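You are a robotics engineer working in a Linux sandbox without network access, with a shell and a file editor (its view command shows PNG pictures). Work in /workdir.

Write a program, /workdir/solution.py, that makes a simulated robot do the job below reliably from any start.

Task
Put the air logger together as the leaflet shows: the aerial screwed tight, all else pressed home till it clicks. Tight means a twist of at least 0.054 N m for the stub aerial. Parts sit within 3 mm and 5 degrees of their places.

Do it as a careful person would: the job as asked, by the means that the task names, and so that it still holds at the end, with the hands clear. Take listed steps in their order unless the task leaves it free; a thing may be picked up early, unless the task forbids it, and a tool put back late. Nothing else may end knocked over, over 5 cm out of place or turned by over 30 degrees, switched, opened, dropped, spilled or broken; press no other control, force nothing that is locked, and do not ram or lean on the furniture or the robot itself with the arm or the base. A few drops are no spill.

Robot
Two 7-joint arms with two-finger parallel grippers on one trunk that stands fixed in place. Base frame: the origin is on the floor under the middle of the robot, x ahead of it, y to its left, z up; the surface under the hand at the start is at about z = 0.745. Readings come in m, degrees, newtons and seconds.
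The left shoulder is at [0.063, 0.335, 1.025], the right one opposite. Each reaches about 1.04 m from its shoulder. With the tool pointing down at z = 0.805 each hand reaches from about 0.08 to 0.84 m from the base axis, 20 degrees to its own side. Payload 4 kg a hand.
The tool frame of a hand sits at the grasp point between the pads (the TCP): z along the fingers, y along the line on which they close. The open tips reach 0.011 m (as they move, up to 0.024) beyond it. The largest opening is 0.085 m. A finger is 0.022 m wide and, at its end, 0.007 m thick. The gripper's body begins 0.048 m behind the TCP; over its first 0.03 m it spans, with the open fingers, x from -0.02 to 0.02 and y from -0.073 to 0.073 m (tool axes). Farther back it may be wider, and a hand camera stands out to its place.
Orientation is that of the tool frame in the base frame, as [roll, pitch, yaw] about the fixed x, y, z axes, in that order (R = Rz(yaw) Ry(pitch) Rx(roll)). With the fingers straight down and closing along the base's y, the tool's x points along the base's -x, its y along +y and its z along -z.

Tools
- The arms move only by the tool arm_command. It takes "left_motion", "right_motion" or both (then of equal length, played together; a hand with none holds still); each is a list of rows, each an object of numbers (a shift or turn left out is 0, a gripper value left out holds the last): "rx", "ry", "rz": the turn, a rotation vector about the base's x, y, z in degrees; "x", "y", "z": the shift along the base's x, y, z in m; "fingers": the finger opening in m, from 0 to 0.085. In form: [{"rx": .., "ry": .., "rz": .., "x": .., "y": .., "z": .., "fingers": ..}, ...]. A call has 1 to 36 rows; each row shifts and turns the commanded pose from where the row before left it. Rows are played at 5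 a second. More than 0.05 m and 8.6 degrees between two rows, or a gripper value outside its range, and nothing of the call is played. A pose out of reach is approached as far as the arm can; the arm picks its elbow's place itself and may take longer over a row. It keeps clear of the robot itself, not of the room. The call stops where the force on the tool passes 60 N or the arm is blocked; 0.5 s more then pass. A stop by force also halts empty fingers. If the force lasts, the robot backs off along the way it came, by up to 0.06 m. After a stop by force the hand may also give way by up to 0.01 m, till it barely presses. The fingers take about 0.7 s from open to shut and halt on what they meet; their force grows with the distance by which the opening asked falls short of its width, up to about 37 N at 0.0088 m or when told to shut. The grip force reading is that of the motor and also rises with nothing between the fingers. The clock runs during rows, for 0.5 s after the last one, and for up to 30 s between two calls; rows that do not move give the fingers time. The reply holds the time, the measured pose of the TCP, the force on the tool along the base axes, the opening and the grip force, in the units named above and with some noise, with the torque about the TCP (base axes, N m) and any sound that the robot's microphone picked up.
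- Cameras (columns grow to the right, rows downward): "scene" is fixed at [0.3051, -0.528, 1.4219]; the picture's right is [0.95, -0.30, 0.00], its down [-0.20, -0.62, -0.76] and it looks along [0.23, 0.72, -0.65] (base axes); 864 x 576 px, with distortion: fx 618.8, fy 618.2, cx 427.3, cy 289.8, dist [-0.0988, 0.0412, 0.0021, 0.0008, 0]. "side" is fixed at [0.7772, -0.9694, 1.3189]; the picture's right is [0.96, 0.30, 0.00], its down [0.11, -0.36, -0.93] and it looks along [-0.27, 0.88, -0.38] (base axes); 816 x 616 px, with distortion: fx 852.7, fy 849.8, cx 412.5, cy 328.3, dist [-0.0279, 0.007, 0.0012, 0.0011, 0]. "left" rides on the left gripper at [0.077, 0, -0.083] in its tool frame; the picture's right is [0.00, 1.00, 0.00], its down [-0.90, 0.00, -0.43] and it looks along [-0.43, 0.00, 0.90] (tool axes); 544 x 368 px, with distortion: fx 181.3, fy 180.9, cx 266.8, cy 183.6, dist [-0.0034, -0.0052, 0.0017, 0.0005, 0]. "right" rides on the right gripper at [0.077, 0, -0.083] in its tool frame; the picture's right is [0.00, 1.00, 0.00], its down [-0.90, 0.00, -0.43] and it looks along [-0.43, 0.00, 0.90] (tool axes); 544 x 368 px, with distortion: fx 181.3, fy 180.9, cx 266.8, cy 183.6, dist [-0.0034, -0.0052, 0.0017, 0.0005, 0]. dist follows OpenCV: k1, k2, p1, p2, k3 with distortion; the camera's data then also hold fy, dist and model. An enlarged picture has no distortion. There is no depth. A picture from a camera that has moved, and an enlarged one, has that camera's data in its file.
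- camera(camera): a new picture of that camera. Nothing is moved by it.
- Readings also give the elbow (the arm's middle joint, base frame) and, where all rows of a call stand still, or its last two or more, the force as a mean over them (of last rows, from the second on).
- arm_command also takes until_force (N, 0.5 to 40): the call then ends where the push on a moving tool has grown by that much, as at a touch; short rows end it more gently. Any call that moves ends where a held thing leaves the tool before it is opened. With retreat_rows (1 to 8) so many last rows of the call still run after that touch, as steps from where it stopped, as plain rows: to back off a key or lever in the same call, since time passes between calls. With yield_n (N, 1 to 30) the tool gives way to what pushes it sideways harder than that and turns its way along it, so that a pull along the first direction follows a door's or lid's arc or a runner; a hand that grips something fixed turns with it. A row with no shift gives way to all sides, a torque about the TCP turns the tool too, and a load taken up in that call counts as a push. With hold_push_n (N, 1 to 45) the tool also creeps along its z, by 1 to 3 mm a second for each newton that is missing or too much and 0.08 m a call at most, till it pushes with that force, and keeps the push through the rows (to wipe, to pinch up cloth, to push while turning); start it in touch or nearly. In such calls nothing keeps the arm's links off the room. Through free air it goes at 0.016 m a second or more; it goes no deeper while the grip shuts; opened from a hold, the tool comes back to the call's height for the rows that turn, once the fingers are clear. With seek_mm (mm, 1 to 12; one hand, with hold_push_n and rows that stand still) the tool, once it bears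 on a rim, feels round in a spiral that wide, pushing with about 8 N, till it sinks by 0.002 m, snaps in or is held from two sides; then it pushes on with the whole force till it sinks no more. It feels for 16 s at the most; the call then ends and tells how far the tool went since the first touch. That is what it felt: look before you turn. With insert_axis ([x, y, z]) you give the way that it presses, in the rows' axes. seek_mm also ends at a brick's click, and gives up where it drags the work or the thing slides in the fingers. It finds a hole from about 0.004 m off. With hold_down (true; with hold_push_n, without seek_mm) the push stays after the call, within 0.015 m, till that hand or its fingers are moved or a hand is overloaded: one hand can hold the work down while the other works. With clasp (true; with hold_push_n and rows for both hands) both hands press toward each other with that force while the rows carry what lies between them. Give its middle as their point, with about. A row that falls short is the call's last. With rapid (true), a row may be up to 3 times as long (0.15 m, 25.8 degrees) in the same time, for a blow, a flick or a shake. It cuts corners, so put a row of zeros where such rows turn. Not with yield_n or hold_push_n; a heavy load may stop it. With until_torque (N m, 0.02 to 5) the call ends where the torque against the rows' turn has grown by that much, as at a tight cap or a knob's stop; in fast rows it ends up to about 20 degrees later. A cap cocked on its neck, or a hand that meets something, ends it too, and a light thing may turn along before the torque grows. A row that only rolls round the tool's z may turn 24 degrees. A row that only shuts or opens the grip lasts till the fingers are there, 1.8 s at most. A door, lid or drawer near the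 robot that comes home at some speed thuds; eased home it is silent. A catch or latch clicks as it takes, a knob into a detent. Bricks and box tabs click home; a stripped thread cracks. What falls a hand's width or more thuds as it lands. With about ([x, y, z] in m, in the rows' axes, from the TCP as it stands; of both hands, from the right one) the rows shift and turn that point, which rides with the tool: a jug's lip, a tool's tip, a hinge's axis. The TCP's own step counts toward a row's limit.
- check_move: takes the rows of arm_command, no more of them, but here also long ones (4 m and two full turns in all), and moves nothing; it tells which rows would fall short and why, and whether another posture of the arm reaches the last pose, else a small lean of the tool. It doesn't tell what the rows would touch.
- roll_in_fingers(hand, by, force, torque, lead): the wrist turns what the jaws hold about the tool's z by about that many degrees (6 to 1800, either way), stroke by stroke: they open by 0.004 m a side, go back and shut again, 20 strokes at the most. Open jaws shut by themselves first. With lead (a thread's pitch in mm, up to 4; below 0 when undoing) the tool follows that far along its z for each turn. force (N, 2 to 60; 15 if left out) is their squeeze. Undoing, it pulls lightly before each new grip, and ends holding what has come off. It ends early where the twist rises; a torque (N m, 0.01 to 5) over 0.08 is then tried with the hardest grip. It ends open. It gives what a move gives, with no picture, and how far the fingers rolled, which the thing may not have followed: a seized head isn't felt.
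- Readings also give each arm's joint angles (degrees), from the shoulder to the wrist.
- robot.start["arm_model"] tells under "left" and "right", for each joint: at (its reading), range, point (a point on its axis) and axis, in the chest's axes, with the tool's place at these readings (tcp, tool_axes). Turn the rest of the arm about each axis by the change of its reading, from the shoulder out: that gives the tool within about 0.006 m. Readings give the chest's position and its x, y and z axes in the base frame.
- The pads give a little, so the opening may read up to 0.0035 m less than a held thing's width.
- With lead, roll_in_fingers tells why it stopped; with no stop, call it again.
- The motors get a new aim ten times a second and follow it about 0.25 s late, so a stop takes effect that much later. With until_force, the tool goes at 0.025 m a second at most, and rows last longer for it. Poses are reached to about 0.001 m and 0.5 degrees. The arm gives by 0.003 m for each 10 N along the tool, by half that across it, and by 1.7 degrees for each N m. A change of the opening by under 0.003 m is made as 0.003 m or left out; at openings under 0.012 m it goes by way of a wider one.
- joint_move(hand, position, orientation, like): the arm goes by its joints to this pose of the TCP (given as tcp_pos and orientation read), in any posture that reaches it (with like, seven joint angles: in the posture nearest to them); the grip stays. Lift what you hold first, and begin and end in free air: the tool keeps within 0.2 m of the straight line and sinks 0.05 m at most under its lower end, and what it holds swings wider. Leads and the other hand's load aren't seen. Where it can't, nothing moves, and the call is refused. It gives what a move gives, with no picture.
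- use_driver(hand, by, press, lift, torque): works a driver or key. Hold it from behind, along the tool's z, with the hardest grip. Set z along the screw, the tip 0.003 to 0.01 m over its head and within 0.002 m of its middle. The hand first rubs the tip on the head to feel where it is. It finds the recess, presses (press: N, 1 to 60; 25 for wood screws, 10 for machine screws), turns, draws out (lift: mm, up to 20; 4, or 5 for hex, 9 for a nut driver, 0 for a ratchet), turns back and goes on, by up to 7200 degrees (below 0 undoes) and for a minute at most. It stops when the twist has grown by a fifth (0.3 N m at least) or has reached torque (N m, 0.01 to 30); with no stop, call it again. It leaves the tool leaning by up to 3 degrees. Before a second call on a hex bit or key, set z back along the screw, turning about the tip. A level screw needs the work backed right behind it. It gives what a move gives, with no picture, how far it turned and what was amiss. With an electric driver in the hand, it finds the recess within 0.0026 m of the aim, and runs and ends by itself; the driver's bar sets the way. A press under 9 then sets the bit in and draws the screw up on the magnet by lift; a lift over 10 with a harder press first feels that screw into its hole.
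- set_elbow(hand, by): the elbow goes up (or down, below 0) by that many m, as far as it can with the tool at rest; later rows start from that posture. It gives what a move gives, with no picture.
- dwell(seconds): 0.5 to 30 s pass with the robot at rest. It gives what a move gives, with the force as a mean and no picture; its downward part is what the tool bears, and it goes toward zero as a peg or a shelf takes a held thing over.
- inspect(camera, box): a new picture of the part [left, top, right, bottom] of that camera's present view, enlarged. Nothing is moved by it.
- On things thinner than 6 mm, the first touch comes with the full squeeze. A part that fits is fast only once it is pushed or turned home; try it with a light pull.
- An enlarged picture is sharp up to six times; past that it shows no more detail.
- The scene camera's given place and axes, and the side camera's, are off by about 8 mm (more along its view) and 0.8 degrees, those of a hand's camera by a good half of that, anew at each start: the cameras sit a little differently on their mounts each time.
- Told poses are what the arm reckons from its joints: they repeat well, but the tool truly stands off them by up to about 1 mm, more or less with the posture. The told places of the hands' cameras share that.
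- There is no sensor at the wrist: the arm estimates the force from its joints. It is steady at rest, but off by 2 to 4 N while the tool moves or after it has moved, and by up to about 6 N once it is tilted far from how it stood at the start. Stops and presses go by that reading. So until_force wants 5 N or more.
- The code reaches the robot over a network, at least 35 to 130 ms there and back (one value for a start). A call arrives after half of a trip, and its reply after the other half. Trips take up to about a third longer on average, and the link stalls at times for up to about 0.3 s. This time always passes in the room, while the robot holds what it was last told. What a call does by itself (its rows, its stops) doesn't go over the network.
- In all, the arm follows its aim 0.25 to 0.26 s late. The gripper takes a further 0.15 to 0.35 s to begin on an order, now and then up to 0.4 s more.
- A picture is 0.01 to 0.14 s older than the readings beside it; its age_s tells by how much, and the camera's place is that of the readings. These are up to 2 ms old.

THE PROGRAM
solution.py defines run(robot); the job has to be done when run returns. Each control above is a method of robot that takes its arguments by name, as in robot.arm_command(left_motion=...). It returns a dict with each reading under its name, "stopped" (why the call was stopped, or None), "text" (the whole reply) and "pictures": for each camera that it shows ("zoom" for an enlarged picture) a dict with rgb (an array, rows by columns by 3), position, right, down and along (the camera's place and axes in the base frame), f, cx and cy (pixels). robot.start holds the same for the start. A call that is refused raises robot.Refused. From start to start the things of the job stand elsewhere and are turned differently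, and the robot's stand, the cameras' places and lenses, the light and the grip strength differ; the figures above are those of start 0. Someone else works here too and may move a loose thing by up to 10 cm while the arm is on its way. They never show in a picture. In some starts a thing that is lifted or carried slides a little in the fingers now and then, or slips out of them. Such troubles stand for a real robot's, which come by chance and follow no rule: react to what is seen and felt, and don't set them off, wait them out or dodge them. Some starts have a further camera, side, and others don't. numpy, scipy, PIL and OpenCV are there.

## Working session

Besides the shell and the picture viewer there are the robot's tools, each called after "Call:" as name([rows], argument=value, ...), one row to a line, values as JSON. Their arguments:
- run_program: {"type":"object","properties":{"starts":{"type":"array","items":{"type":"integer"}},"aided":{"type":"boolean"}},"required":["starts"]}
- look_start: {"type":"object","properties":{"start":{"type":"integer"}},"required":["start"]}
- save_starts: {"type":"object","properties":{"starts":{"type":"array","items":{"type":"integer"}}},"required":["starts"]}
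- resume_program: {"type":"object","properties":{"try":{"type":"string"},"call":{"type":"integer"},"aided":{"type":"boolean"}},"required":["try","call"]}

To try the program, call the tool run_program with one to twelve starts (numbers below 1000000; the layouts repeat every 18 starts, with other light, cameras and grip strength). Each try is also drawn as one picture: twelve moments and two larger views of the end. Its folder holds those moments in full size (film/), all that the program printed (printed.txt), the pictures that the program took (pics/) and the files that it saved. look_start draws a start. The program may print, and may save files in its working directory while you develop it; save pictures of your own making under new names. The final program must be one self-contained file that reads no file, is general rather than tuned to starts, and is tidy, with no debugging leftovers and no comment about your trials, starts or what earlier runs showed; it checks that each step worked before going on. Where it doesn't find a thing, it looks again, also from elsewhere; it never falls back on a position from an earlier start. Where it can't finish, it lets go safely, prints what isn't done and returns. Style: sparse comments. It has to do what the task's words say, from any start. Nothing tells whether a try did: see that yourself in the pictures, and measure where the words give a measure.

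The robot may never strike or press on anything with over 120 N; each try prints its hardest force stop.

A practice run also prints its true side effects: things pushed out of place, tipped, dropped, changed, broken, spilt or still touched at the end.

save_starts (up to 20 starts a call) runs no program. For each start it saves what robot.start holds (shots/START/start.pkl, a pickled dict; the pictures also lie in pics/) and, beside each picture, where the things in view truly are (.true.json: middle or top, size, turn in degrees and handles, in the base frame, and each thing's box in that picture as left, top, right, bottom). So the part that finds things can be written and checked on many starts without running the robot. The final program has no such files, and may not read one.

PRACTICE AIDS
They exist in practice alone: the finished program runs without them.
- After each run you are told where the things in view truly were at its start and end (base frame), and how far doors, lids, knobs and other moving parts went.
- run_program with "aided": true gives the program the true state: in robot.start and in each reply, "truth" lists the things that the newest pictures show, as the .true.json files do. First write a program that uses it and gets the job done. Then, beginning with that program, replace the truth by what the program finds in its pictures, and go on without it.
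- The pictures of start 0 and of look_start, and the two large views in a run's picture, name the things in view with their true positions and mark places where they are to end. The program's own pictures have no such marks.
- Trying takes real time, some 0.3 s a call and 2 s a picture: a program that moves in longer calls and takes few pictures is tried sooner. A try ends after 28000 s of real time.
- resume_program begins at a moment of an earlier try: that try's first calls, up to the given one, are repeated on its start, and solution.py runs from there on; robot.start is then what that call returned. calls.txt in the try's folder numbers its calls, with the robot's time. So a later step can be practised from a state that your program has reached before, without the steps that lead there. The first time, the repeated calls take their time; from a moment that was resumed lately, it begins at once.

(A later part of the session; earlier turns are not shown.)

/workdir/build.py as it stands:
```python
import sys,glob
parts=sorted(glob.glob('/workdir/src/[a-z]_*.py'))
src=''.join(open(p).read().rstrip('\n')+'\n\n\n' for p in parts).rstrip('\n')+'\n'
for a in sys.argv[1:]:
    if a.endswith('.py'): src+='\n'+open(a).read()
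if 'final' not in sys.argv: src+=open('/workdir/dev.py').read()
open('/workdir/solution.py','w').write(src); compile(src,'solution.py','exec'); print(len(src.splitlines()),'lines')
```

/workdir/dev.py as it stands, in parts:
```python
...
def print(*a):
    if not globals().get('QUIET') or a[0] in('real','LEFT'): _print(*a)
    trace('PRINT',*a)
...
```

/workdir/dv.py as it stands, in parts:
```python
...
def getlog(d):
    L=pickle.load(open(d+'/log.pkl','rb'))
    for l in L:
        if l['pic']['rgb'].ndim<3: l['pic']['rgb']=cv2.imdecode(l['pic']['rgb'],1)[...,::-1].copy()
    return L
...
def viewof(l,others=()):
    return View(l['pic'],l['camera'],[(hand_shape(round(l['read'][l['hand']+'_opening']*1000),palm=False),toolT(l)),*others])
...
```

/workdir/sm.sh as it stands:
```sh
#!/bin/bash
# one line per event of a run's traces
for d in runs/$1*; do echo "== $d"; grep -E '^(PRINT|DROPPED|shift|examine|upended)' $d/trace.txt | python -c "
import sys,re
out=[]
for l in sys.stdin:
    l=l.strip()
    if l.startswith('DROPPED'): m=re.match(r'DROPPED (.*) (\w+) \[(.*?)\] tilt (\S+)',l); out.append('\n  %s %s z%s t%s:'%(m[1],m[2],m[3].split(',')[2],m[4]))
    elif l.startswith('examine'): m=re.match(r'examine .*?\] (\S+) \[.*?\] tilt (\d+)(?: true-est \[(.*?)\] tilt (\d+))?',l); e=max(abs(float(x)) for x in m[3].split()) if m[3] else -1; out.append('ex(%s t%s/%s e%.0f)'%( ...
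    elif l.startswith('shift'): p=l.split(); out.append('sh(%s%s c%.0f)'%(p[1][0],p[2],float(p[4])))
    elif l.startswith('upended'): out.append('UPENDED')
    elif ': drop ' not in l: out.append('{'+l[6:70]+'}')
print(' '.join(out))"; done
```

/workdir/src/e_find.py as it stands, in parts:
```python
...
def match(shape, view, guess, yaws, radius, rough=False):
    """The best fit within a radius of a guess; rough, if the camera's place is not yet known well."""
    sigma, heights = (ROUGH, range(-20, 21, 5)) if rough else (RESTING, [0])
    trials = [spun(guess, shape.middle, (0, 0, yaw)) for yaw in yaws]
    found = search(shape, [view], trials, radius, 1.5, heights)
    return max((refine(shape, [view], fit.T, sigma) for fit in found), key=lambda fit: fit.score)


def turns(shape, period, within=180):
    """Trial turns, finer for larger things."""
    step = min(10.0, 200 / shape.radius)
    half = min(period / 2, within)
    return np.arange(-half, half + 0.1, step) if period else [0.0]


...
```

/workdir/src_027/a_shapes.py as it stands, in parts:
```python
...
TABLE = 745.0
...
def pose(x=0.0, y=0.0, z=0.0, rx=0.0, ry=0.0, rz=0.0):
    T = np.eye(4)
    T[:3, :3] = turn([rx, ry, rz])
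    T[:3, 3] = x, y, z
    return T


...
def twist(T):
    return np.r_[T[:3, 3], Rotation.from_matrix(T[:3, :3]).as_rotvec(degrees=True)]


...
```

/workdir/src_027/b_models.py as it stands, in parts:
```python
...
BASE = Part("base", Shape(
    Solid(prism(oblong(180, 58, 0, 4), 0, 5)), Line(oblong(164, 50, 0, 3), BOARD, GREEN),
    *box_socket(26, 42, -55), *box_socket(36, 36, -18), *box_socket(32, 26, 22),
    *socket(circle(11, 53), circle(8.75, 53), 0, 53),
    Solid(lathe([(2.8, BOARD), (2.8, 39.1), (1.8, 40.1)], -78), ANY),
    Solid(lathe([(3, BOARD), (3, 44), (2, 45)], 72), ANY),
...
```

View /workdir/pics/m.png

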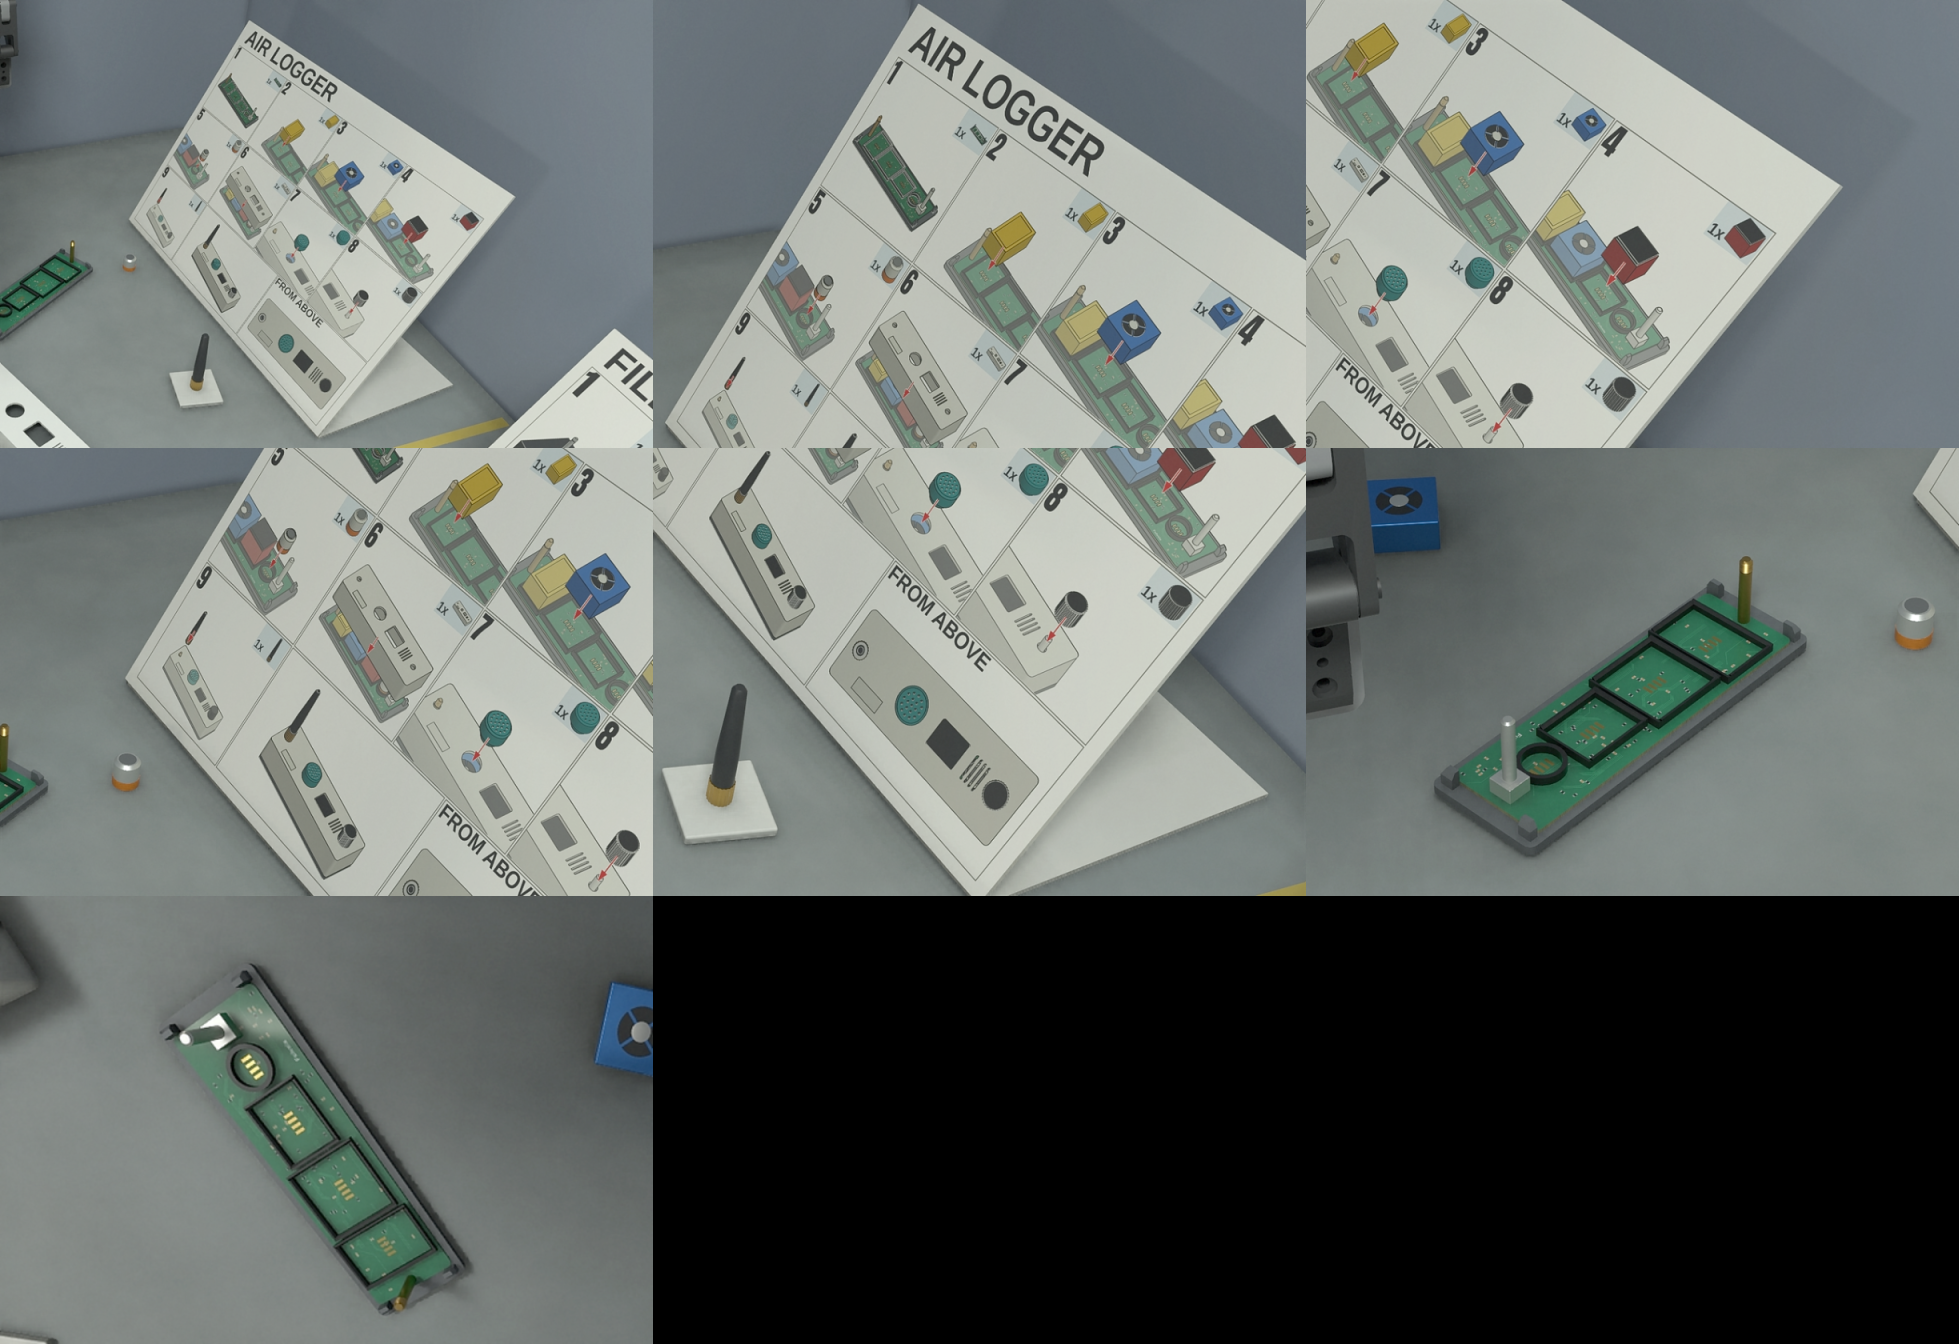

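```bash
cd /workdir; python - <<'E'
import sys,time; sys.path.insert(0,'/workdir')
from dv import *
L=getlog('runs/027_start34')
for l in L:
    if l['n'] in (11,50,71):
        t=time.time(); y=turns(BASE.shape,360,12)
        f=match(BASE.shape,viewof(l),pose(378,174,TABLE,rz=90),np.r_[y,y+180],25,True); print(l['n'],f.score,twist(f.T),time.time()-t)
E
python build.py exp/chaos.py
```

```text
11 0.7549933422103862 [379.36 169.61 760.89   0.36   0.09  89.52] 10.931512832641602
50 0.886535552193646 [381.49 168.7  761.8    0.18  -0.35  89.49] 11.043634414672852
71 0.735207100591716 [378.37 168.88 761.07   0.41   0.28  89.51] 11.096615076065063
1846 lines
```

Call:
run_program(starts=[14,15,34,0,1,7,3,5], aided=true)

```text
start 14: the program ran to its end; ended at 1503 s after 706 calls; force stops 0; side effects: none; picture: runs/028_start14/film.png
truly, at the start (base frame, m): logger base middle [0.534, 0.19, 0.768], turned -44.0 degrees; battery pack middle [0.309, 0.356, 0.753], turned -67.0 degrees; dust sensor middle [0.56, 0.339, 0.753], turned -10.0 degrees; display module middle [0.386, -0.083, 0.757], turned -150.0 degrees; gas sensor middle [0.513, 0.304, 0.754], turned -74.0 degrees; logger cover middle [0.325, 0.063, 0.759], turned 108.0 degrees; inlet cap middle [0.377, -0.151, 0.753], turned 3.0 degrees; menu knob middle [0.457, 0.002, 0.753], turned 150.0 degrees; stub aerial middle [0.51, -0.053, 0.79], turned 93.0 degrees; aerial holder middle [0.51, -0.053, 0.752], turned -87.0 degrees; air logger leaflet middle [0.747, 0.189, 0.878], turned -89.0 degrees
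truly, at the end (base frame, m): logger base middle [0.534, 0.194, 0.768], turned -43.0 degrees; battery pack middle [0.494, 0.231, 0.761], turned -42.0 degrees; dust sensor middle [0.521, 0.206, 0.761], turned -133.0 degrees; display module middle [0.55, 0.179, 0.764], turned 137.0 degrees; gas sensor middle [0.573, 0.158, 0.762], turned 137.0 degrees; logger cover middle [0.534, 0.194, 0.765], turned -43.0 degrees; inlet cap middle [0.521, 0.206, 0.782], turned -153.0 degrees; menu knob middle [0.587, 0.145, 0.788], turned 5.0 degrees; stub aerial middle [0.477, 0.247, 0.819], turned -64.0 degrees; air logger leaflet middle [0.747, 0.189, 0.878], turned -89.0 degrees; aerial holder middle [0.51, -0.053, 0.752], turned -87.0 degrees; file server middle [0.495, -0.5, 0.797], turned -90.0 degrees; clogged fan middle [0.385, -0.67, 0.755], turned -90.0 degrees
LEFT []
real 2329 cpu 351 pictures 217

start 15: the program ran to its end; ended at 1262 s after 594 calls; force stops 0; side effects: none; picture: runs/028_start15/film.png
truly, at the start (base frame, m): logger base middle [0.522, 0.165, 0.768], turned -94.0 degrees; battery pack middle [0.399, 0.169, 0.753], turned -157.0 degrees; dust sensor middle [0.536, 0.387, 0.753], turned -172.0 degrees; display module middle [0.617, 0.152, 0.757], turned -24.0 degrees; gas sensor middle [0.519, 0.287, 0.754], turned 146.0 degrees; logger cover middle [0.384, -0.094, 0.759], turned 88.0 degrees; inlet cap middle [0.474, 0.333, 0.753], turned 177.0 degrees; menu knob middle [0.601, -0.05, 0.753], turned 143.0 degrees; stub aerial middle [0.618, 0.055, 0.79], turned 58.0 degrees; steel thumb nut middle [0.545, -0.492, 0.849], turned -90.0 degrees; fan guard middle [0.545, -0.45, 0.839], turned -90.0 degrees; steel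 thumb nut middle [0.545, -0.408, 0.849], turned -90.0 degrees; dust filter middle [0.545, -0.45, 0.831], turned -90.0 degrees; fan shroud middle [0.545, -0.45, 0.822], turned -90.0 degrees; new fan middle [0.545, -0.45, 0.807], turned -90.0 degrees; file server middle [0.545, -0.45, 0.797], turned -90.0 degrees
truly, at the end (base frame, m): logger base middle [0.517, 0.167, 0.768], turned -95.0 degrees; battery pack middle [0.522, 0.221, 0.761], turned 85.0 degrees; dust sensor middle [0.518, 0.184, 0.761], turned 85.0 degrees; display module middle [0.514, 0.145, 0.764], turned -96.0 degrees; gas sensor middle [0.512, 0.114, 0.762], turned 160.0 degrees; logger cover middle [0.517, 0.167, 0.765], turned -95.0 degrees; inlet cap middle [0.518, 0.184, 0.782], turned 68.0 degrees; menu knob middle [0.51, 0.095, 0.788], turned 160.0 degrees; stub aerial middle [0.524, 0.244, 0.819], turned 179.0 degrees; aerial holder middle [0.618, 0.055, 0.752], turned -122.0 degrees; air logger leaflet middle [0.803, 0.13, 0.878], turned -91.0 degrees; steel thumb nut middle [0.545, -0.408, 0.849], turned -90.0 degrees; fan guard middle [0.545, -0.45, 0.839], turned -90.0 degrees; steel thumb nut middle [0.545, -0.492, 0.849], turned -90.0 degrees; dust filter middle [0.545, -0.45, 0.831], turned -90.0 degrees; fan shroud middle [0.545, -0.45, 0.822], turned -90.0 degrees
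LEFT []
real 1964 cpu 297 pictures 177

start 34: the program ran to its end; ended at 2237 s after 679 calls; force stops 0; side effects: none; picture: runs/028_start34/film.png
truly, at the start (base frame, m): logger base middle [0.379, 0.166, 0.768], turned 90.0 degrees; battery pack middle [0.483, 0.261, 0.753], turned 89.0 degrees; dust sensor middle [0.475, 0.371, 0.753], turned 24.0 degrees; display module middle [0.391, 0.454, 0.757], turned 22.0 degrees; gas sensor middle [0.479, -0.072, 0.754], turned 78.0 degrees; logger cover middle [0.308, 0.318, 0.759], turned 3.0 degrees; inlet cap middle [0.3, 0.205, 0.753], turned 42.0 degrees; menu knob middle [0.228, 0.146, 0.753], turned -70.0 degrees; stub aerial middle [0.52, 0.042, 0.79], turned 113.0 degrees; aerial holder middle [0.52, 0.042, 0.752], turned -67.0 degrees; air logger leaflet middle [0.717, 0.2, 0.878], turned -90.0 degrees; steel thumb nut middle [0.445, -0.358, 0.849], turned -90.0 degrees; fan guard middle [0.445, -0.4, 0.839], turned -90.0 degrees; dust filter middle [0.445, -0.4, 0.831], turned -90.0 degrees; fan shroud middle [0.445, -0.4, 0.822], turned -90.0 degrees; new fan middle [0.445, -0.4, 0.807], turned -90.0 degrees
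truly, at the end (base frame, m): logger base middle [0.366, 0.139, 0.768], turned 99.0 degrees; battery pack middle [0.375, 0.085, 0.761], turned -81.0 degrees; dust sensor middle [0.369, 0.121, 0.761], turned -170.0 degrees; display module middle [0.362, 0.161, 0.764], turned -81.0 degrees; gas sensor middle [0.357, 0.191, 0.762], turned 90.0 degrees; logger cover middle [0.432, -0.028, 0.835], turned 121.0 degrees; inlet cap middle [0.3, 0.205, 0.753], turned 42.0 degrees; menu knob middle [0.228, 0.146, 0.753], turned -70.0 degrees; stub aerial middle [0.457, -0.052, 0.752], turned -122.0 degrees; aerial holder middle [0.52, 0.042, 0.752], turned -67.0 degrees; air logger leaflet middle [0.717, 0.2, 0.878], turned -90.0 degrees
LEFT ['cover', 'inlet cap', 'menu knob', 'aerial']
real 4016 cpu 1411 pictures 260

start 0: the program ran to its end; ended at 1196 s after 462 calls; force stops 0; side effects: none; picture: runs/028_start0/film.png
truly, at the start (base frame, m): logger base middle [0.548, 0.219, 0.768], turned -149.0 degrees; battery pack middle [0.348, 0.227, 0.753], turned -1.0 degrees; dust sensor middle [0.485, 0.378, 0.753], turned -11.0 degrees; display module middle [0.374, 0.337, 0.757], turned -75.0 degrees; gas sensor middle [0.687, 0.233, 0.754], turned -111.0 degrees; logger cover middle [0.473, 0.002, 0.759], turned -68.0 degrees; inlet cap middle [0.524, -0.174, 0.753], turned -155.0 degrees; menu knob middle [0.349, -0.064, 0.753], turned -173.0 degrees; stub aerial middle [0.677, 0.012, 0.79], turned 80.0 degrees; air logger leaflet middle [0.844, 0.129, 0.878], turned -84.0 degrees; aerial holder middle [0.677, 0.012, 0.752], turned -100.0 degrees
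truly, at the end (base frame, m): 
LEFT ['inlet cap', 'menu knob', 'aerial']
real 2099 cpu 486 pictures 171

start 1: the program ran to its end; ended at 1477 s after 741 calls; force stops 0; side effects: none; picture: runs/028_start1/film.png
truly, at the start (base frame, m): logger base middle [0.43, 0.078, 0.768], turned 90.0 degrees; battery pack middle [0.525, 0.015, 0.753], turned 81.0 degrees; dust sensor middle [0.369, 0.373, 0.753], turned -59.0 degrees; display module middle [0.486, 0.284, 0.757], turned -75.0 degrees; gas sensor middle [0.417, 0.283, 0.754], turned -120.0 degrees; logger cover middle [0.292, 0.1, 0.759], turned 6.0 degrees; inlet cap middle [0.3, -0.07, 0.753], turned -20.0 degrees; menu knob middle [0.286, -0.019, 0.753], turned 177.0 degrees; stub aerial middle [0.564, -0.05, 0.79], turned 111.0 degrees; aerial holder middle [0.564, -0.05, 0.752], turned -69.0 degrees
truly, at the end (base frame, m): logger base middle [0.43, 0.079, 0.768], turned 90.0 degrees; battery pack middle [0.43, 0.024, 0.761], turned 90.0 degrees; dust sensor middle [0.43, 0.061, 0.761], turned -90.0 degrees; display module middle [0.43, 0.101, 0.764], turned -90.0 degrees; gas sensor middle [0.43, 0.132, 0.762], turned -171.0 degrees; logger cover middle [0.43, 0.079, 0.765], turned 90.0 degrees; inlet cap middle [0.43, 0.061, 0.782], turned -142.0 degrees; menu knob middle [0.43, 0.151, 0.788], turned 165.0 degrees; stub aerial middle [0.43, 0.001, 0.819], turned -11.0 degrees; aerial holder middle [0.564, -0.05, 0.752], turned -69.0 degrees; steel thumb nut middle [0.445, -0.458, 0.849], turned -90.0 degrees; fan guard middle [0.445, -0.5, 0.839], turned -90.0 degrees; dust filter middle [0.445, -0.5, 0.831], turned -90.0 degrees; steel thumb nut middle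 [0.445, -0.542, 0.849], turned -90.0 degrees; fan shroud middle [0.445, -0.5, 0.822], turned -90.0 degrees; new fan middle [0.445, -0.5, 0.807], turned -90.0 degrees
LEFT []
real 2287 cpu 322 pictures 220

start 7: the program ran to its end; ended at 2414 s after 693 calls; force stops 0; side effects: none; picture: runs/028_start7/film.png
truly, at the start (base frame, m): logger base middle [0.631, 0.363, 0.768], turned -26.0 degrees; battery pack middle [0.464, 0.212, 0.753], turned -90.0 degrees; dust sensor middle [0.462, 0.321, 0.753], turned 21.0 degrees; display module middle [0.561, 0.202, 0.757], turned 155.0 degrees; gas sensor middle [0.577, 0.102, 0.754], turned -82.0 degrees; logger cover middle [0.724, 0.168, 0.759], turned 99.0 degrees; inlet cap middle [0.514, 0.078, 0.753], turned 7.0 degrees; menu knob middle [0.709, -0.022, 0.753], turned 24.0 degrees; stub aerial middle [0.586, -0.112, 0.79], turned 67.0 degrees; steel thumb nut middle [0.595, -0.542, 0.849], turned -90.0 degrees; fan guard middle [0.595, -0.5, 0.839], turned -90.0 degrees; steel thumb nut middle [0.595, -0.458, 0.849], turned -90.0 degrees; dust filter middle [0.595, -0.5, 0.831], turned -90.0 degrees; fan shroud middle [0.595, -0.5, 0.822], turned -90.0 degrees; new fan middle [0.595, -0.5, 0.807], turned -90.0 degrees; file server middle [0.595, -0.5, 0.797], turned -90.0 degrees
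truly, at the end (base frame, m): logger base middle [0.63, 0.364, 0.768], turned -26.0 degrees; battery pack middle [0.58, 0.388, 0.761], turned -26.0 degrees; dust sensor middle [0.614, 0.372, 0.761], turned -26.0 degrees; display module middle [0.65, 0.354, 0.764], turned -26.0 degrees; gas sensor middle [0.677, 0.341, 0.762], turned -105.0 degrees; logger cover middle [0.567, 0.012, 0.835], turned -120.0 degrees; inlet cap middle [0.514, 0.078, 0.753], turned 7.0 degrees; menu knob middle [0.709, -0.022, 0.753], turned 24.0 degrees; stub aerial middle [0.586, -0.112, 0.79], turned 67.0 degrees; aerial holder middle [0.586, -0.112, 0.752], turned -113.0 degrees; steel thumb nut middle [0.595, -0.458, 0.849], turned -90.0 degrees; fan guard middle [0.595, -0.5, 0.839], turned -90.0 degrees; dust filter middle [0.595, -0.5, 0.831], turned -90.0 degrees; steel thumb nut middle [0.595, -0.542, 0.849], turned -90.0 degrees; fan shroud middle [0.595, -0.5, 0.822], turned -90.0 degrees; air logger leaflet middle [0.884, 0.098, 0.878], turned -89.0 degrees
LEFT ['cover', 'inlet cap', 'menu knob', 'aerial']
real 4477 cpu 1661 pictures 275

start 3: the program ran to its end; ended at 1459 s after 654 calls; force stops 0; side effects: none; picture: runs/028_start3/film.png
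truly, at the start (base frame, m): logger base middle [0.499, 0.123, 0.768], turned -33.0 degrees; battery pack middle [0.382, 0.335, 0.753], turned -29.0 degrees; dust sensor middle [0.333, 0.111, 0.753], turned -174.0 degrees; display module middle [0.336, 0.031, 0.757], turned -113.0 degrees; gas sensor middle [0.374, 0.232, 0.754], turned 40.0 degrees; logger cover middle [0.349, -0.101, 0.759], turned 81.0 degrees; inlet cap middle [0.53, 0.249, 0.753], turned -75.0 degrees; menu knob middle [0.52, -0.152, 0.753], turned 147.0 degrees; stub aerial middle [0.558, -0.076, 0.79], turned 92.0 degrees; aerial holder middle [0.558, -0.076, 0.752], turned -88.0 degrees; air logger leaflet middle [0.757, 0.23, 0.878], turned -101.0 degrees
truly, at the end (base frame, m): logger base middle [0.497, 0.121, 0.768], turned -35.0 degrees; battery pack middle [0.452, 0.153, 0.761], turned -35.0 degrees; dust sensor middle [0.483, 0.132, 0.761], turned 145.0 degrees; display module middle [0.515, 0.109, 0.764], turned -35.0 degrees; gas sensor middle [0.541, 0.091, 0.762], turned 102.0 degrees; logger cover middle [0.497, 0.121, 0.765], turned -35.0 degrees; inlet cap middle [0.483, 0.132, 0.782], turned -94.0 degrees; menu knob middle [0.556, 0.08, 0.788], turned -21.0 degrees; stub aerial middle [0.433, 0.166, 0.819], turned 122.0 degrees; steel thumb nut middle [0.495, -0.458, 0.849], turned -90.0 degrees; fan guard middle [0.495, -0.5, 0.839], turned -90.0 degrees; dust filter middle [0.495, -0.5, 0.831], turned -90.0 degrees; air logger leaflet middle [0.757, 0.23, 0.878], turned -101.0 degrees; steel thumb nut middle [0.495, -0.542, 0.849], turned -90.0 degrees; aerial holder middle [0.558, -0.076, 0.752], turned -88.0 degrees; fan shroud middle [0.495, -0.5, 0.822], turned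 -90.0 degrees
LEFT []
real 2372 cpu 421 pictures 206

start 5: the program ran to its end; ended at 2589 s after 711 calls; force stops 0; side effects: none; picture: runs/028_start5/film.png
truly, at the start (base frame, m): logger base middle [0.443, 0.163, 0.768], turned 93.0 degrees; battery pack middle [0.635, 0.242, 0.753], turned -50.0 degrees; dust sensor middle [0.544, 0.396, 0.753], turned 87.0 degrees; display module middle [0.434, 0.338, 0.757], turned -35.0 degrees; gas sensor middle [0.343, 0.314, 0.754], turned 14.0 degrees; logger cover middle [0.391, -0.131, 0.759], turned -73.0 degrees; inlet cap middle [0.625, 0.101, 0.753], turned -166.0 degrees; menu knob middle [0.358, 0.039, 0.753], turned 157.0 degrees; stub aerial middle [0.627, -0.062, 0.79], turned 77.0 degrees; aerial holder middle [0.627, -0.062, 0.752], turned -103.0 degrees
truly, at the end (base frame, m): logger base middle [0.442, 0.164, 0.768], turned 93.0 degrees; battery pack middle [0.444, 0.109, 0.761], turned 93.0 degrees; dust sensor middle [0.442, 0.146, 0.761], turned -87.0 degrees; display module middle [0.441, 0.186, 0.764], turned -87.0 degrees; gas sensor middle [0.439, 0.217, 0.762], turned -124.0 degrees; logger cover middle [0.442, 0.164, 0.765], turned 93.0 degrees; inlet cap middle [0.5, 0.176, 0.753], turned -113.0 degrees; menu knob middle [0.358, 0.039, 0.753], turned 157.0 degrees; stub aerial middle [0.627, -0.062, 0.79], turned 77.0 degrees; air logger leaflet middle [0.792, 0.12, 0.878], turned -91.0 degrees; aerial holder middle [0.627, -0.062, 0.752], turned -103.0 degrees
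LEFT ['inlet cap', 'menu knob', 'aerial']
real 4013 cpu 1166 pictures 282
```

```bash
cd /workdir; cp -r src src_028; ./sm.sh 028 | cut -c1-900
```

```text
== runs/028_start0

  battery carry z 0.753 t0: ex(0.97 t2/0 e1) {battery: it slipped out of the fingers} ex(0.91 t1/0 e1) 
  dust sensor lift z 0.753 t0: ex(0.87 t0/0 e1) 
  display carry z 0.757 t0: ex(0.92 t0/0 e0) 
  gas sensor carry z 0.754 t0: ex(0.89 t0/0 e1) 
  cover carry z 0.759 t0: ex(0.48 t1/0 e9) ex(0.96 t0/0 e1) 
  inlet cap base z 0.753 t180: ex(0.84 t180/180 e1) {inlet cap: the grip missed} ex(0.77 t179/180 e1) {inlet cap: the grip missed} ex(0.74 t180/180 e2) {inlet cap: the grip missed} ex(0.7 t179/180 e1) {inlet cap: the grip missed} ex(0.65 t179/180 e1) {inlet cap: the grip missed} ex(0.69 t179/180 e1) {inlet cap: no hand can get at it} {LEFT ['inlet cap', 'menu knob', 'aerial']} {real 2099 cpu 486 pictures 171}
== runs/028_start1
{battery: the battery is not where it was} {battery: it slipped out of the fingers} ex(0.93 t2/0 e1) 
  battery carry z 0.753 t0: ex(0.98 t2/0 e1) {dust sensor: it slipped out of the fingers} ex(0.97 t1/0 e0) 
  dust sensor base z 0.759 t22: ex(0.88 t22/22 e0) sh(l0 c4) 
  display base z 0.766 t10: ex(0.74 t11/10 e1) sh(l0 c13) 
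  gas sensor carry z 0.754 t0: ex(0.87 t0/0 e1) 
  cover carry z 0.763 t8: ex(0.94 t7/8 e1) sh(l0 c3) 
  inlet cap carry z 0.753 t0: ex(0.86 t1/0 e0) 
  menu knob base z 0.787 t0: ex(0.93 t0/0 e1) sh(l0 c35) {menu knob: it has to be taken afresh} 
  aerial base z 0.818 t0: ex(0.91 t0/0 e0) {LEFT []} {real 2287 cpu 322 pictures 220}
== runs/028_start14
sh(l20 c6) {battery: it slipped out of the fingers} ex(0.4 t117/0 e88) ex(1.0 t3/0 e1) 
  battery carry z 0.753 t0: ex(0.92 t1/0 e1) sh(l0 c1) 
  dust sensor carry z 0.753 t0: ex(0.88 t0/0 e1) {dust sensor: the dust sensor is not where it was} ex(0.87 t1/0 e1) 
  display base z 0.767 t14: ex(0.74 t14/14 e1) sh(l0 c15) 
  gas sensor carry z 0.754 t0: ex(0.83 t1/0 e1) 
  cover carry z 0.759 t0: ex(0.98 t1/0 e1) 
  inlet cap carry z 0.753 t0: ex(0.72 t1/0 e1) {inlet cap: it has to be taken afresh} {inlet cap: it has to be taken afresh} {inlet cap: it has to be taken afresh} 
  menu knob carry z 0.753 t0: ex(0.33 t71/0 e87) ex(0.71 t5/0 e0) 
  aerial carry z 0.751 t93: ex(0.74 t93/93 e1) sh(l90 c5) sh(l50 c2) {LEFT []} {real 2329 cpu 351 pictures 217}
== runs/028_start15

  battery carry z 0.753 t0: ex(0.96 t2/0 e1) 
  dust sensor base z 0.765 t0: ex(0.88 t0/0 e1) sh(l0 c2) 
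  display carry z 0.761 t17: ex(0.88 t16/17 e1) sh(l0 c17) 
  gas sensor base z 0.762 t0: ex(0.85 t0/0 e1) sh(l35 c59) 
  cover carry z 0.759 t0: ex(0.97 t0/0 e1) 
  inlet cap carry z 0.753 t0: ex(0.86 t0/0 e1) 
  menu knob carry z 0.755 t90: ex(0.26 t16/90 e10) ex(0.88 t91/90 e1) sh(l50 c3) 
  aerial base z 0.818 t0: ex(0.89 t0/0 e1) {LEFT []} {real 1964 cpu 297 pictures 177}
== runs/028_start3

  battery base z 0.76 t21: ex(0.99 t21/21 e1) sh(l0 c3) 
  dust sensor base z 0.76 t27: ex(0.86 t151/27 e1) UPENDED {dust sensor: the dust sensor is not where it was} ex(0.77 t1/0 e0) 
  display carry z 0.757 t0: ex(0.89 t0/0 e0) 
  gas sensor carry z 0.754 t0: ex(0.39 t105/0 e66) ex(0.76 t0/0 e1) sh(l20 c16) 
  cover carry z 0.765 t4: ex(0.43 t4/4 e32) ex(0.99 t4/4 e0) sh(l0 c1) 
  inlet cap base z 0.788 t0: ex(0.6 t2/0 e1) sh(l0 c7) 
  menu knob lift z 0.753 t0: ex(0.88 t1/0 e0) 
  aerial base z 0.751 t93: ex(0.32 t91/93 e80) ex(0.9 t93/93 e0) sh(l50 c3) {LEFT []} {real 2372 cpu 421 pictures 206}
== runs/028_start34

  battery carry z 0.753 t0: ex(0.99 t1/0 e0) 
  dust sensor base z 0.753 t0: ex(0.93 t1/0 e1) 
  display carry z 0.757 t0: ex(0.81 t0/0 e1) 
  gas sensor base z 0.753 t91: ex(0.66 t90/91 e1) sh(l90 c23) sh(l50 c2) sh(l20 c7) 
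  cover carry z 0.759 t180: ex(0.58 t180/180 e8) ex(0.9 t180/180 e1) sh(l140 c50) {cover: the cover is not where it was} ex(0.91 t174/174 e2) sh(l180 c2) {cover: the hand's camera could not be calibrated} sh(r140 c54) {cover: the cover is not where it was} ex(0.15 t1/90 e392) ex(0.2 t1/90 e441) {REFUSED joint_move it found no way there; nothing moved right [0} {REFUSED joint_move it found no way there; nothing moved right [0} {REFUSED joint_move it found no way there; nothing moved right [0} ex(0.07 t177/90 e74) ex(0.22 t178/90 e157) ex(0.23 t4/90 e223) ex(0.29 t0/90 e342) ex(0.31 t1/90 e260) {cover: not found: cover} ex(0.14 t1/90 e392) ex(0.18 t6/90 e440) {REFUSED joint_move it found no way there; nothing moved right [0} {REFUSED joint_move it found no way there; nothing moved right [0} {REFUSED joint_move it found no way there; nothing moved right [0} ex(0.07 t177/90 e73) ex(0.2 t179/
== runs/028_start5

  battery carry z 0.753 t0: ex(0.98 t0/0 e0) 
  dust sensor carry z 0.753 t0: ex(0.73 t1/0 e1) 
  display base z 0.761 t24: ex(0.87 t24/24 e0) sh(l0 c2) {display: it slipped out of the fingers} ex(0.67 t1/0 e1) {display: it slipped out of the fingers} ex(0.85 t0/0 e1) 
  gas sensor carry z 0.754 t0: ex(0.62 t2/0 e0) {gas sensor: it slipped out of the fingers} ex(0.69 t0/0 e0) {cover: it slipped out of the fingers} ex(0.95 t1/0 e1) 
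  cover carry z 0.759 t0: ex(0.49 t0/0 e10) ex(0.98 t0/0 e0) 
  inlet cap base z 0.753 t180: ex(0.61 t179/180 e1) {inlet cap: the grip missed} ex(0.51 t179/180 e1) ex(0.51 t179/180 e1) ex(0.49 t180/180 e1) {REFUSED joint_move it found no way there; nothing moved right [0} {REFUSED joint_move it found no way there; nothing moved right [0} ex(0.29 t167/180 e69) ex(0.2 t96/180 e50) ex(0.64 t178/180 e1) {inlet cap: the grip missed} ex(0.52 t176/180 e1) {REFUSED joint_move it found no way there; nothing moved right [0} {REFUSED joint_move it found no way there; nothing moved right [0} {REFUSED joint_move it found no way there; nothing moved right [0} ex(0.55 t179/180 e1) ex(0.5 t179/180 e1) ex(0.28 t167/180 e62) ex(0.26 t96/180 e43) ex(0.58 t179/180 e1) ex(0.35 t128/180 e216) {inlet cap: not found: inlet cap} ex(0.52 t178/180 e1) ex(0.19 t92/180 e269) ex(0.54 t179/180 e1) ex(0.58 t178/180 e1) ex(0.31 t166/180 e63) ex(0.21 t96/180 e44) ex(0.56 t178/180 e
== runs/028_start7

  battery base z 0.763 t6: ex(0.97 t6/6 e1) sh(l0 c1) 
  dust sensor carry z 0.753 t0: ex(1.0 t0/0 e0) 
  display carry z 0.757 t0: ex(0.9 t0/0 e1) 
  gas sensor base z 0.766 t0: ex(0.84 t0/0 e0) sh(l0 c85) {gas sensor: it slipped out of the fingers} ex(0.88 t0/0 e0) 
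  cover base z 0.759 t180: ex(0.2 t177/180 e34) ex(0.95 t180/180 e0) sh(l180 c1) sh(l140 c4) {cover: the cover is not where it was} ex(0.0 t0/90 e821) ex(0.1 t175/90 e368) {REFUSED joint_move it found no way there; nothing moved left [ 0} {REFUSED joint_move it found no way there; nothing moved left [ 0} {REFUSED joint_move it found no way there; nothing moved left [ 0} ex(0.21 t1/90 e215) ex(0.14 t2/90 e400) ex(0.15 t4/90 e330) ex(0.14 t3/90 e431) ex(0.14 t174/90 e331) {cover: not found: cover} ex(0.09 t13/90 e427) {REFUSED joint_move it found no way there; nothing moved left [ 0} {REFUSED joint_move it found no way there; nothing moved left [ 0} {REFUSED joint_move it found no way there; nothing moved left [ 0} {REFUSED joint_move it found no way there; nothing moved left [ 0} {REFUSED joint_move it found no way there; nothing moved left [ 0} {REFUSED joint_move it found no way there; 
```

```bash
cd /workdir; grep -A24 '^DROPPED inlet' runs/028_start0/trace.txt | cut -c1-230; echo; grep -B3 -A22 '^shift left 140' runs/028_start7/trace.txt | cut -c1-230
```

```text
DROPPED inlet cap base [0.596, 0.168, 0.753] tilt 180 tool [580.  198.3 877.7]
PRINT inlet cap: drop base 180
  [326] 725s back_off/fingers l [580.  198.3 877.7] [180.0, 0.0, -149.7] o=68.0 F=[-0.6, 0.5, -1.6]    
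  [327] 726s back_off/rise l [579.7 198.3 894.5] [-179.9, 0.1, -149.8] o=68.0 F=[0.4, 0.8, -0.2]    
  [328] 728s travel/travel l [557.1 170.9 910.6] [179.8, -0.1, -129.7] o=68.0 F=[1.3, 2.0, -1.4]  q=[ 29  36  20  83 -13  64 122]  
  [330] 734s travel/travel l [613.9 189.6 909.8] [179.8, 0.1, -15.1] o=68.0 F=[-0.9, 0.2, -0.9]  q=[ 25  43  20  71 -15  69  11]  
  [332] 740s travel/travel l [573.6 232.9 909.9] [179.7, -0.1, 100.3] o=68.0 F=[0.6, 0.3, -1.1]  q=[  23   36   21   83  -13   63 -100]  
fallen (0.84, 180) (0.83, 180) (0.83, 180) (0.82, 180) (0.82, 180) (0.82, 180) (0.82, 180) (0.82, 180)
examine inlet cap [580.  198.3] 0.84 [ 596.27  169.03  761.44  -10.49 -179.32    0.33] tilt 180 true-est [-0.22 -1.01 -0.39] tilt 180
  [334] 779s travel/travel l [602.4 115.6 874.7] [179.5, 40.0, -79.1] o=68.0 F=[0.3, -1.2, 0.0]  q=[ 38  72  18  26  14 110  52]  
recheck inlet cap 0.86 [ 595.86  169.1   761.19   36.31 -175.87    0.14] [0.34 0.24 2.79] true-est [ 0.2  -1.07 -0.14] tilt 180
  [336] 780s shift/pick l [600.1 138.4 789. ] [179.3, 39.9, -82.1] o=40.7 F=[0.9, -0.8, -0.1]    
recheck inlet cap 0.81 [ 595.92  169.74  761.19   36.85 -175.76    0.14] [-0.32  0.56 -0.35] true-est [ 0.13 -1.72 -0.14] tilt 180
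  [338] 782s shift/pick l [598.7 152.6 772.7] [179.3, 39.9, -82.0] o=40.7 F=[0.8, -1.3, 0.6] {'until_force': 12}   
  [339] 784s pick/fingers l [599.1 152.5 773.5] [179.4, 39.8, -81.7] o=0.0 F=[0.5, -1.0, 0.0]   STOP stopped in row 1 (left hand): the held thing left the tool; the commanded pose is now the measured one 
  [340] 785s pick/fingers l [599.  152.4 773.3] [179.4, 39.8, -81.7] o=40.7 F=[0.5, -1.0, -0.4]    
PRINT inlet cap: the grip missed
  [341] 786s back_off/fingers l [599.  152.4 773.3] [179.4, 39.8, -81.7] o=48.7 F=[0.4, -1.0, -0.3]    
  [342] 788s back_off/rise l [598.6 152.1 895.4] [179.3, 39.6, -81.8] o=48.7 F=[0.9, -1.7, -1.8]    
  [343] 792s travel/travel l [ 379.9  250.3 1039.7] [179.9, 0.0, 0.0] o=48.7 F=[0.3, -0.3, -1.2]  q=[ 35   4  23 104  -2  72 -12]  
  [345] 794s travel/travel l [ 570.6  250.3 1040.1] [180.0, 0.1, -0.1] o=48.7 F=[-0.9, -1.2, 0.0]  q=[ 20  30  20  69 -10  83  -1]  
  [347] 796s travel/travel l [ 570.2   -0.4 1039.4] [-179.7, 0.1, 0.1] o=48.7 F=[-0.6, 1.4, -0.5]  q=[ 39  45  19  41 -13  96 -27]  
  [349] 799s travel/travel l [ 379.8   -0.1 1039.7] [180.0, 0.1, 0.2] o=48.7 F=[0.7, -0.2, 0.3]  q=[ 59  22  20  82  -7  78 -39]  
  [351] 808s travel/travel l [575.1 161.4 909.3] [179.9, -0.1, -130.3] o=48.7 F=[-0.8, -0.5, -1.2]  q=[ 28  39  18  78 -13  65 122]  
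  [353] 815s travel/travel l [631.9 178.6 909.9] [179.8, 0.0, -15.3] o=48.7 F=[-1.5, 0.1, -1.2]  q=[ 25  45  21  66 -16  72  11]  

  [338] 803s pick/fingers l [497.8 -37.2 770.6] [180.0, 39.9, -150.0] o=58.1 F=[1.1, -2.0, -0.3]    
grip 0.77 [ 0.42  0.41 -0.44  0.   -0.1  -0.16] true-est [-0.59 -0.53 -0.  ] tilt 180
  [340] 805s shift/pick l [497.6 -37.  790.8] [-179.9, 39.8, -149.9] o=58.1 F=[1.0, -1.0, -1.0]    
shift left 140 180 3.8692370040818056 cover
put_down 0.0 [560.     0.   835.05 -90.73 -52.38 -90.73]
  [341] 808s carry/rise l [497.3 -37.  828.3] [-179.9, 39.7, -150.0] o=58.1 F=[0.9, 0.4, -2.0]    
carry 0 3
  [342] 810s travel/travel l [497.2 -37.2 934.7] [-179.9, 39.8, -149.9] o=58.1 F=[0.1, -1.0, -1.3]  q=[71 41 19 83 32 59 76]  
  [343] 821s travel/travel l [561.    2.5 964.6] [-179.5, -49.9, 59.5] o=58.1 F=[0.3, -1.3, -1.3]  q=[  62   58   22   49   28   92 -110]  
  [344] 822s shift/put_down l [560.7   2.2 920. ] [-179.9, -50.2, 59.9] o=58.1 F=[0.2, -0.1, -0.9]    
regauge (0.77, [0.01, 0.04, 0.01, -0.01]) (0.77, [0.0, 0.04, 0.09, -0.02]) (0.76, [-0.0, 0.03, 0.1, -0.07]) (0.77, [0.01, 0.04, 0.01, -0.01]) true-est [ 0.12 -0.17 -0.29] tilt 90
  [346] 824s shift/put_down l [561.    2.4 915.1] [-179.9, -50.2, 59.8] o=58.1 F=[1.2, -1.2, 2.2]    
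  [347] 826s release/lower l [561.5   2.1 907.1] [-179.8, -50.2, 59.8] o=58.1 F=[1.8, 0.5, 2.1] {'until_force': 5}  STOP stopped in row 8 (left hand): the force on the tool changed by as much as was asked; the commanded pose now l
  [348] 827s put_down/release l [561.6   2.  907.1] [-179.8, -50.2, 59.8] o=58.1 F=[2.1, 0.4, 2.0]    
  [349] 828s let_go/fingers l [561.6   2.1 907.1] [-179.8, -50.2, 59.8] o=71.9 F=[2.0, 0.3, 1.5]    
  [350] 830s release/let_go l [542.8 -29.5 938.5] [-179.8, -50.2, 59.8] o=71.9 F=[0.7, -2.3, 0.2]    
  [351] 830s pick/rise l [543.6 -29.2 990.1] [-179.8, -50.1, 59.8] o=71.9 F=[1.0, -1.9, -0.8]    
  [352] 832s travel/travel l [ 544.   -29.1 1030. ] [-179.8, -50.2, 59.8] o=71.9 F=[0.2, -1.2, 0.2]  q=[  63   59   22   35   29  104 -105]  
  [353] 837s travel/travel l [ 605.6   80.  1030. ] [-179.8, 54.9, 60.2] o=71.9 F=[1.0, -2.4, 0.5]  q=[  4  59   4  37 -53 109 -68]  
  [354] 838s travel/travel l [605.9  79.4 987.8] [-179.7, 55.0, 60.2] o=71.9 F=[1.5, -0.2, -0.9]  q=[  8  61  19  42 -63 110 -60]  
recheck cover 0.37 [560.6    1.17 835.05 -91.73 -51.42 -91.73] [ 0.   -0.07  0.  ] true-est [-0.9  -1.12 -0.05] tilt 90
PRINT cover: the cover is not where it was
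  [356] 840s back_off/fingers l [606.1  79.9 987.7] [-179.8, 54.9, 60.2] o=80.1 F=[1.9, -1.1, -1.2]    
  [357] 844s travel/travel l [ 380.1  249.6 1039.7] [180.0, 0.0, -0.3] o=80.1 F=[0.8, -1.3, -0.3]  q=[ 31   4  18 104  -1  72 -12]  
  [359] 846s travel/travel l [ 570.7  250.4 1040. ] [-179.9, 0.1, 0.3] o=80.1 F=[-0.3, -2.0, 0.0]  q=[19 30 19 69 -9 83 -2]  
  [361] 849s travel/travel l [ 569.6   -1.  1039.5] [-179.9, 0.0, 0.2] o=80.1 F=[1.5, 0.6, -1.3]  q=[ 40  45  20  42 -14  95 -27]  
```

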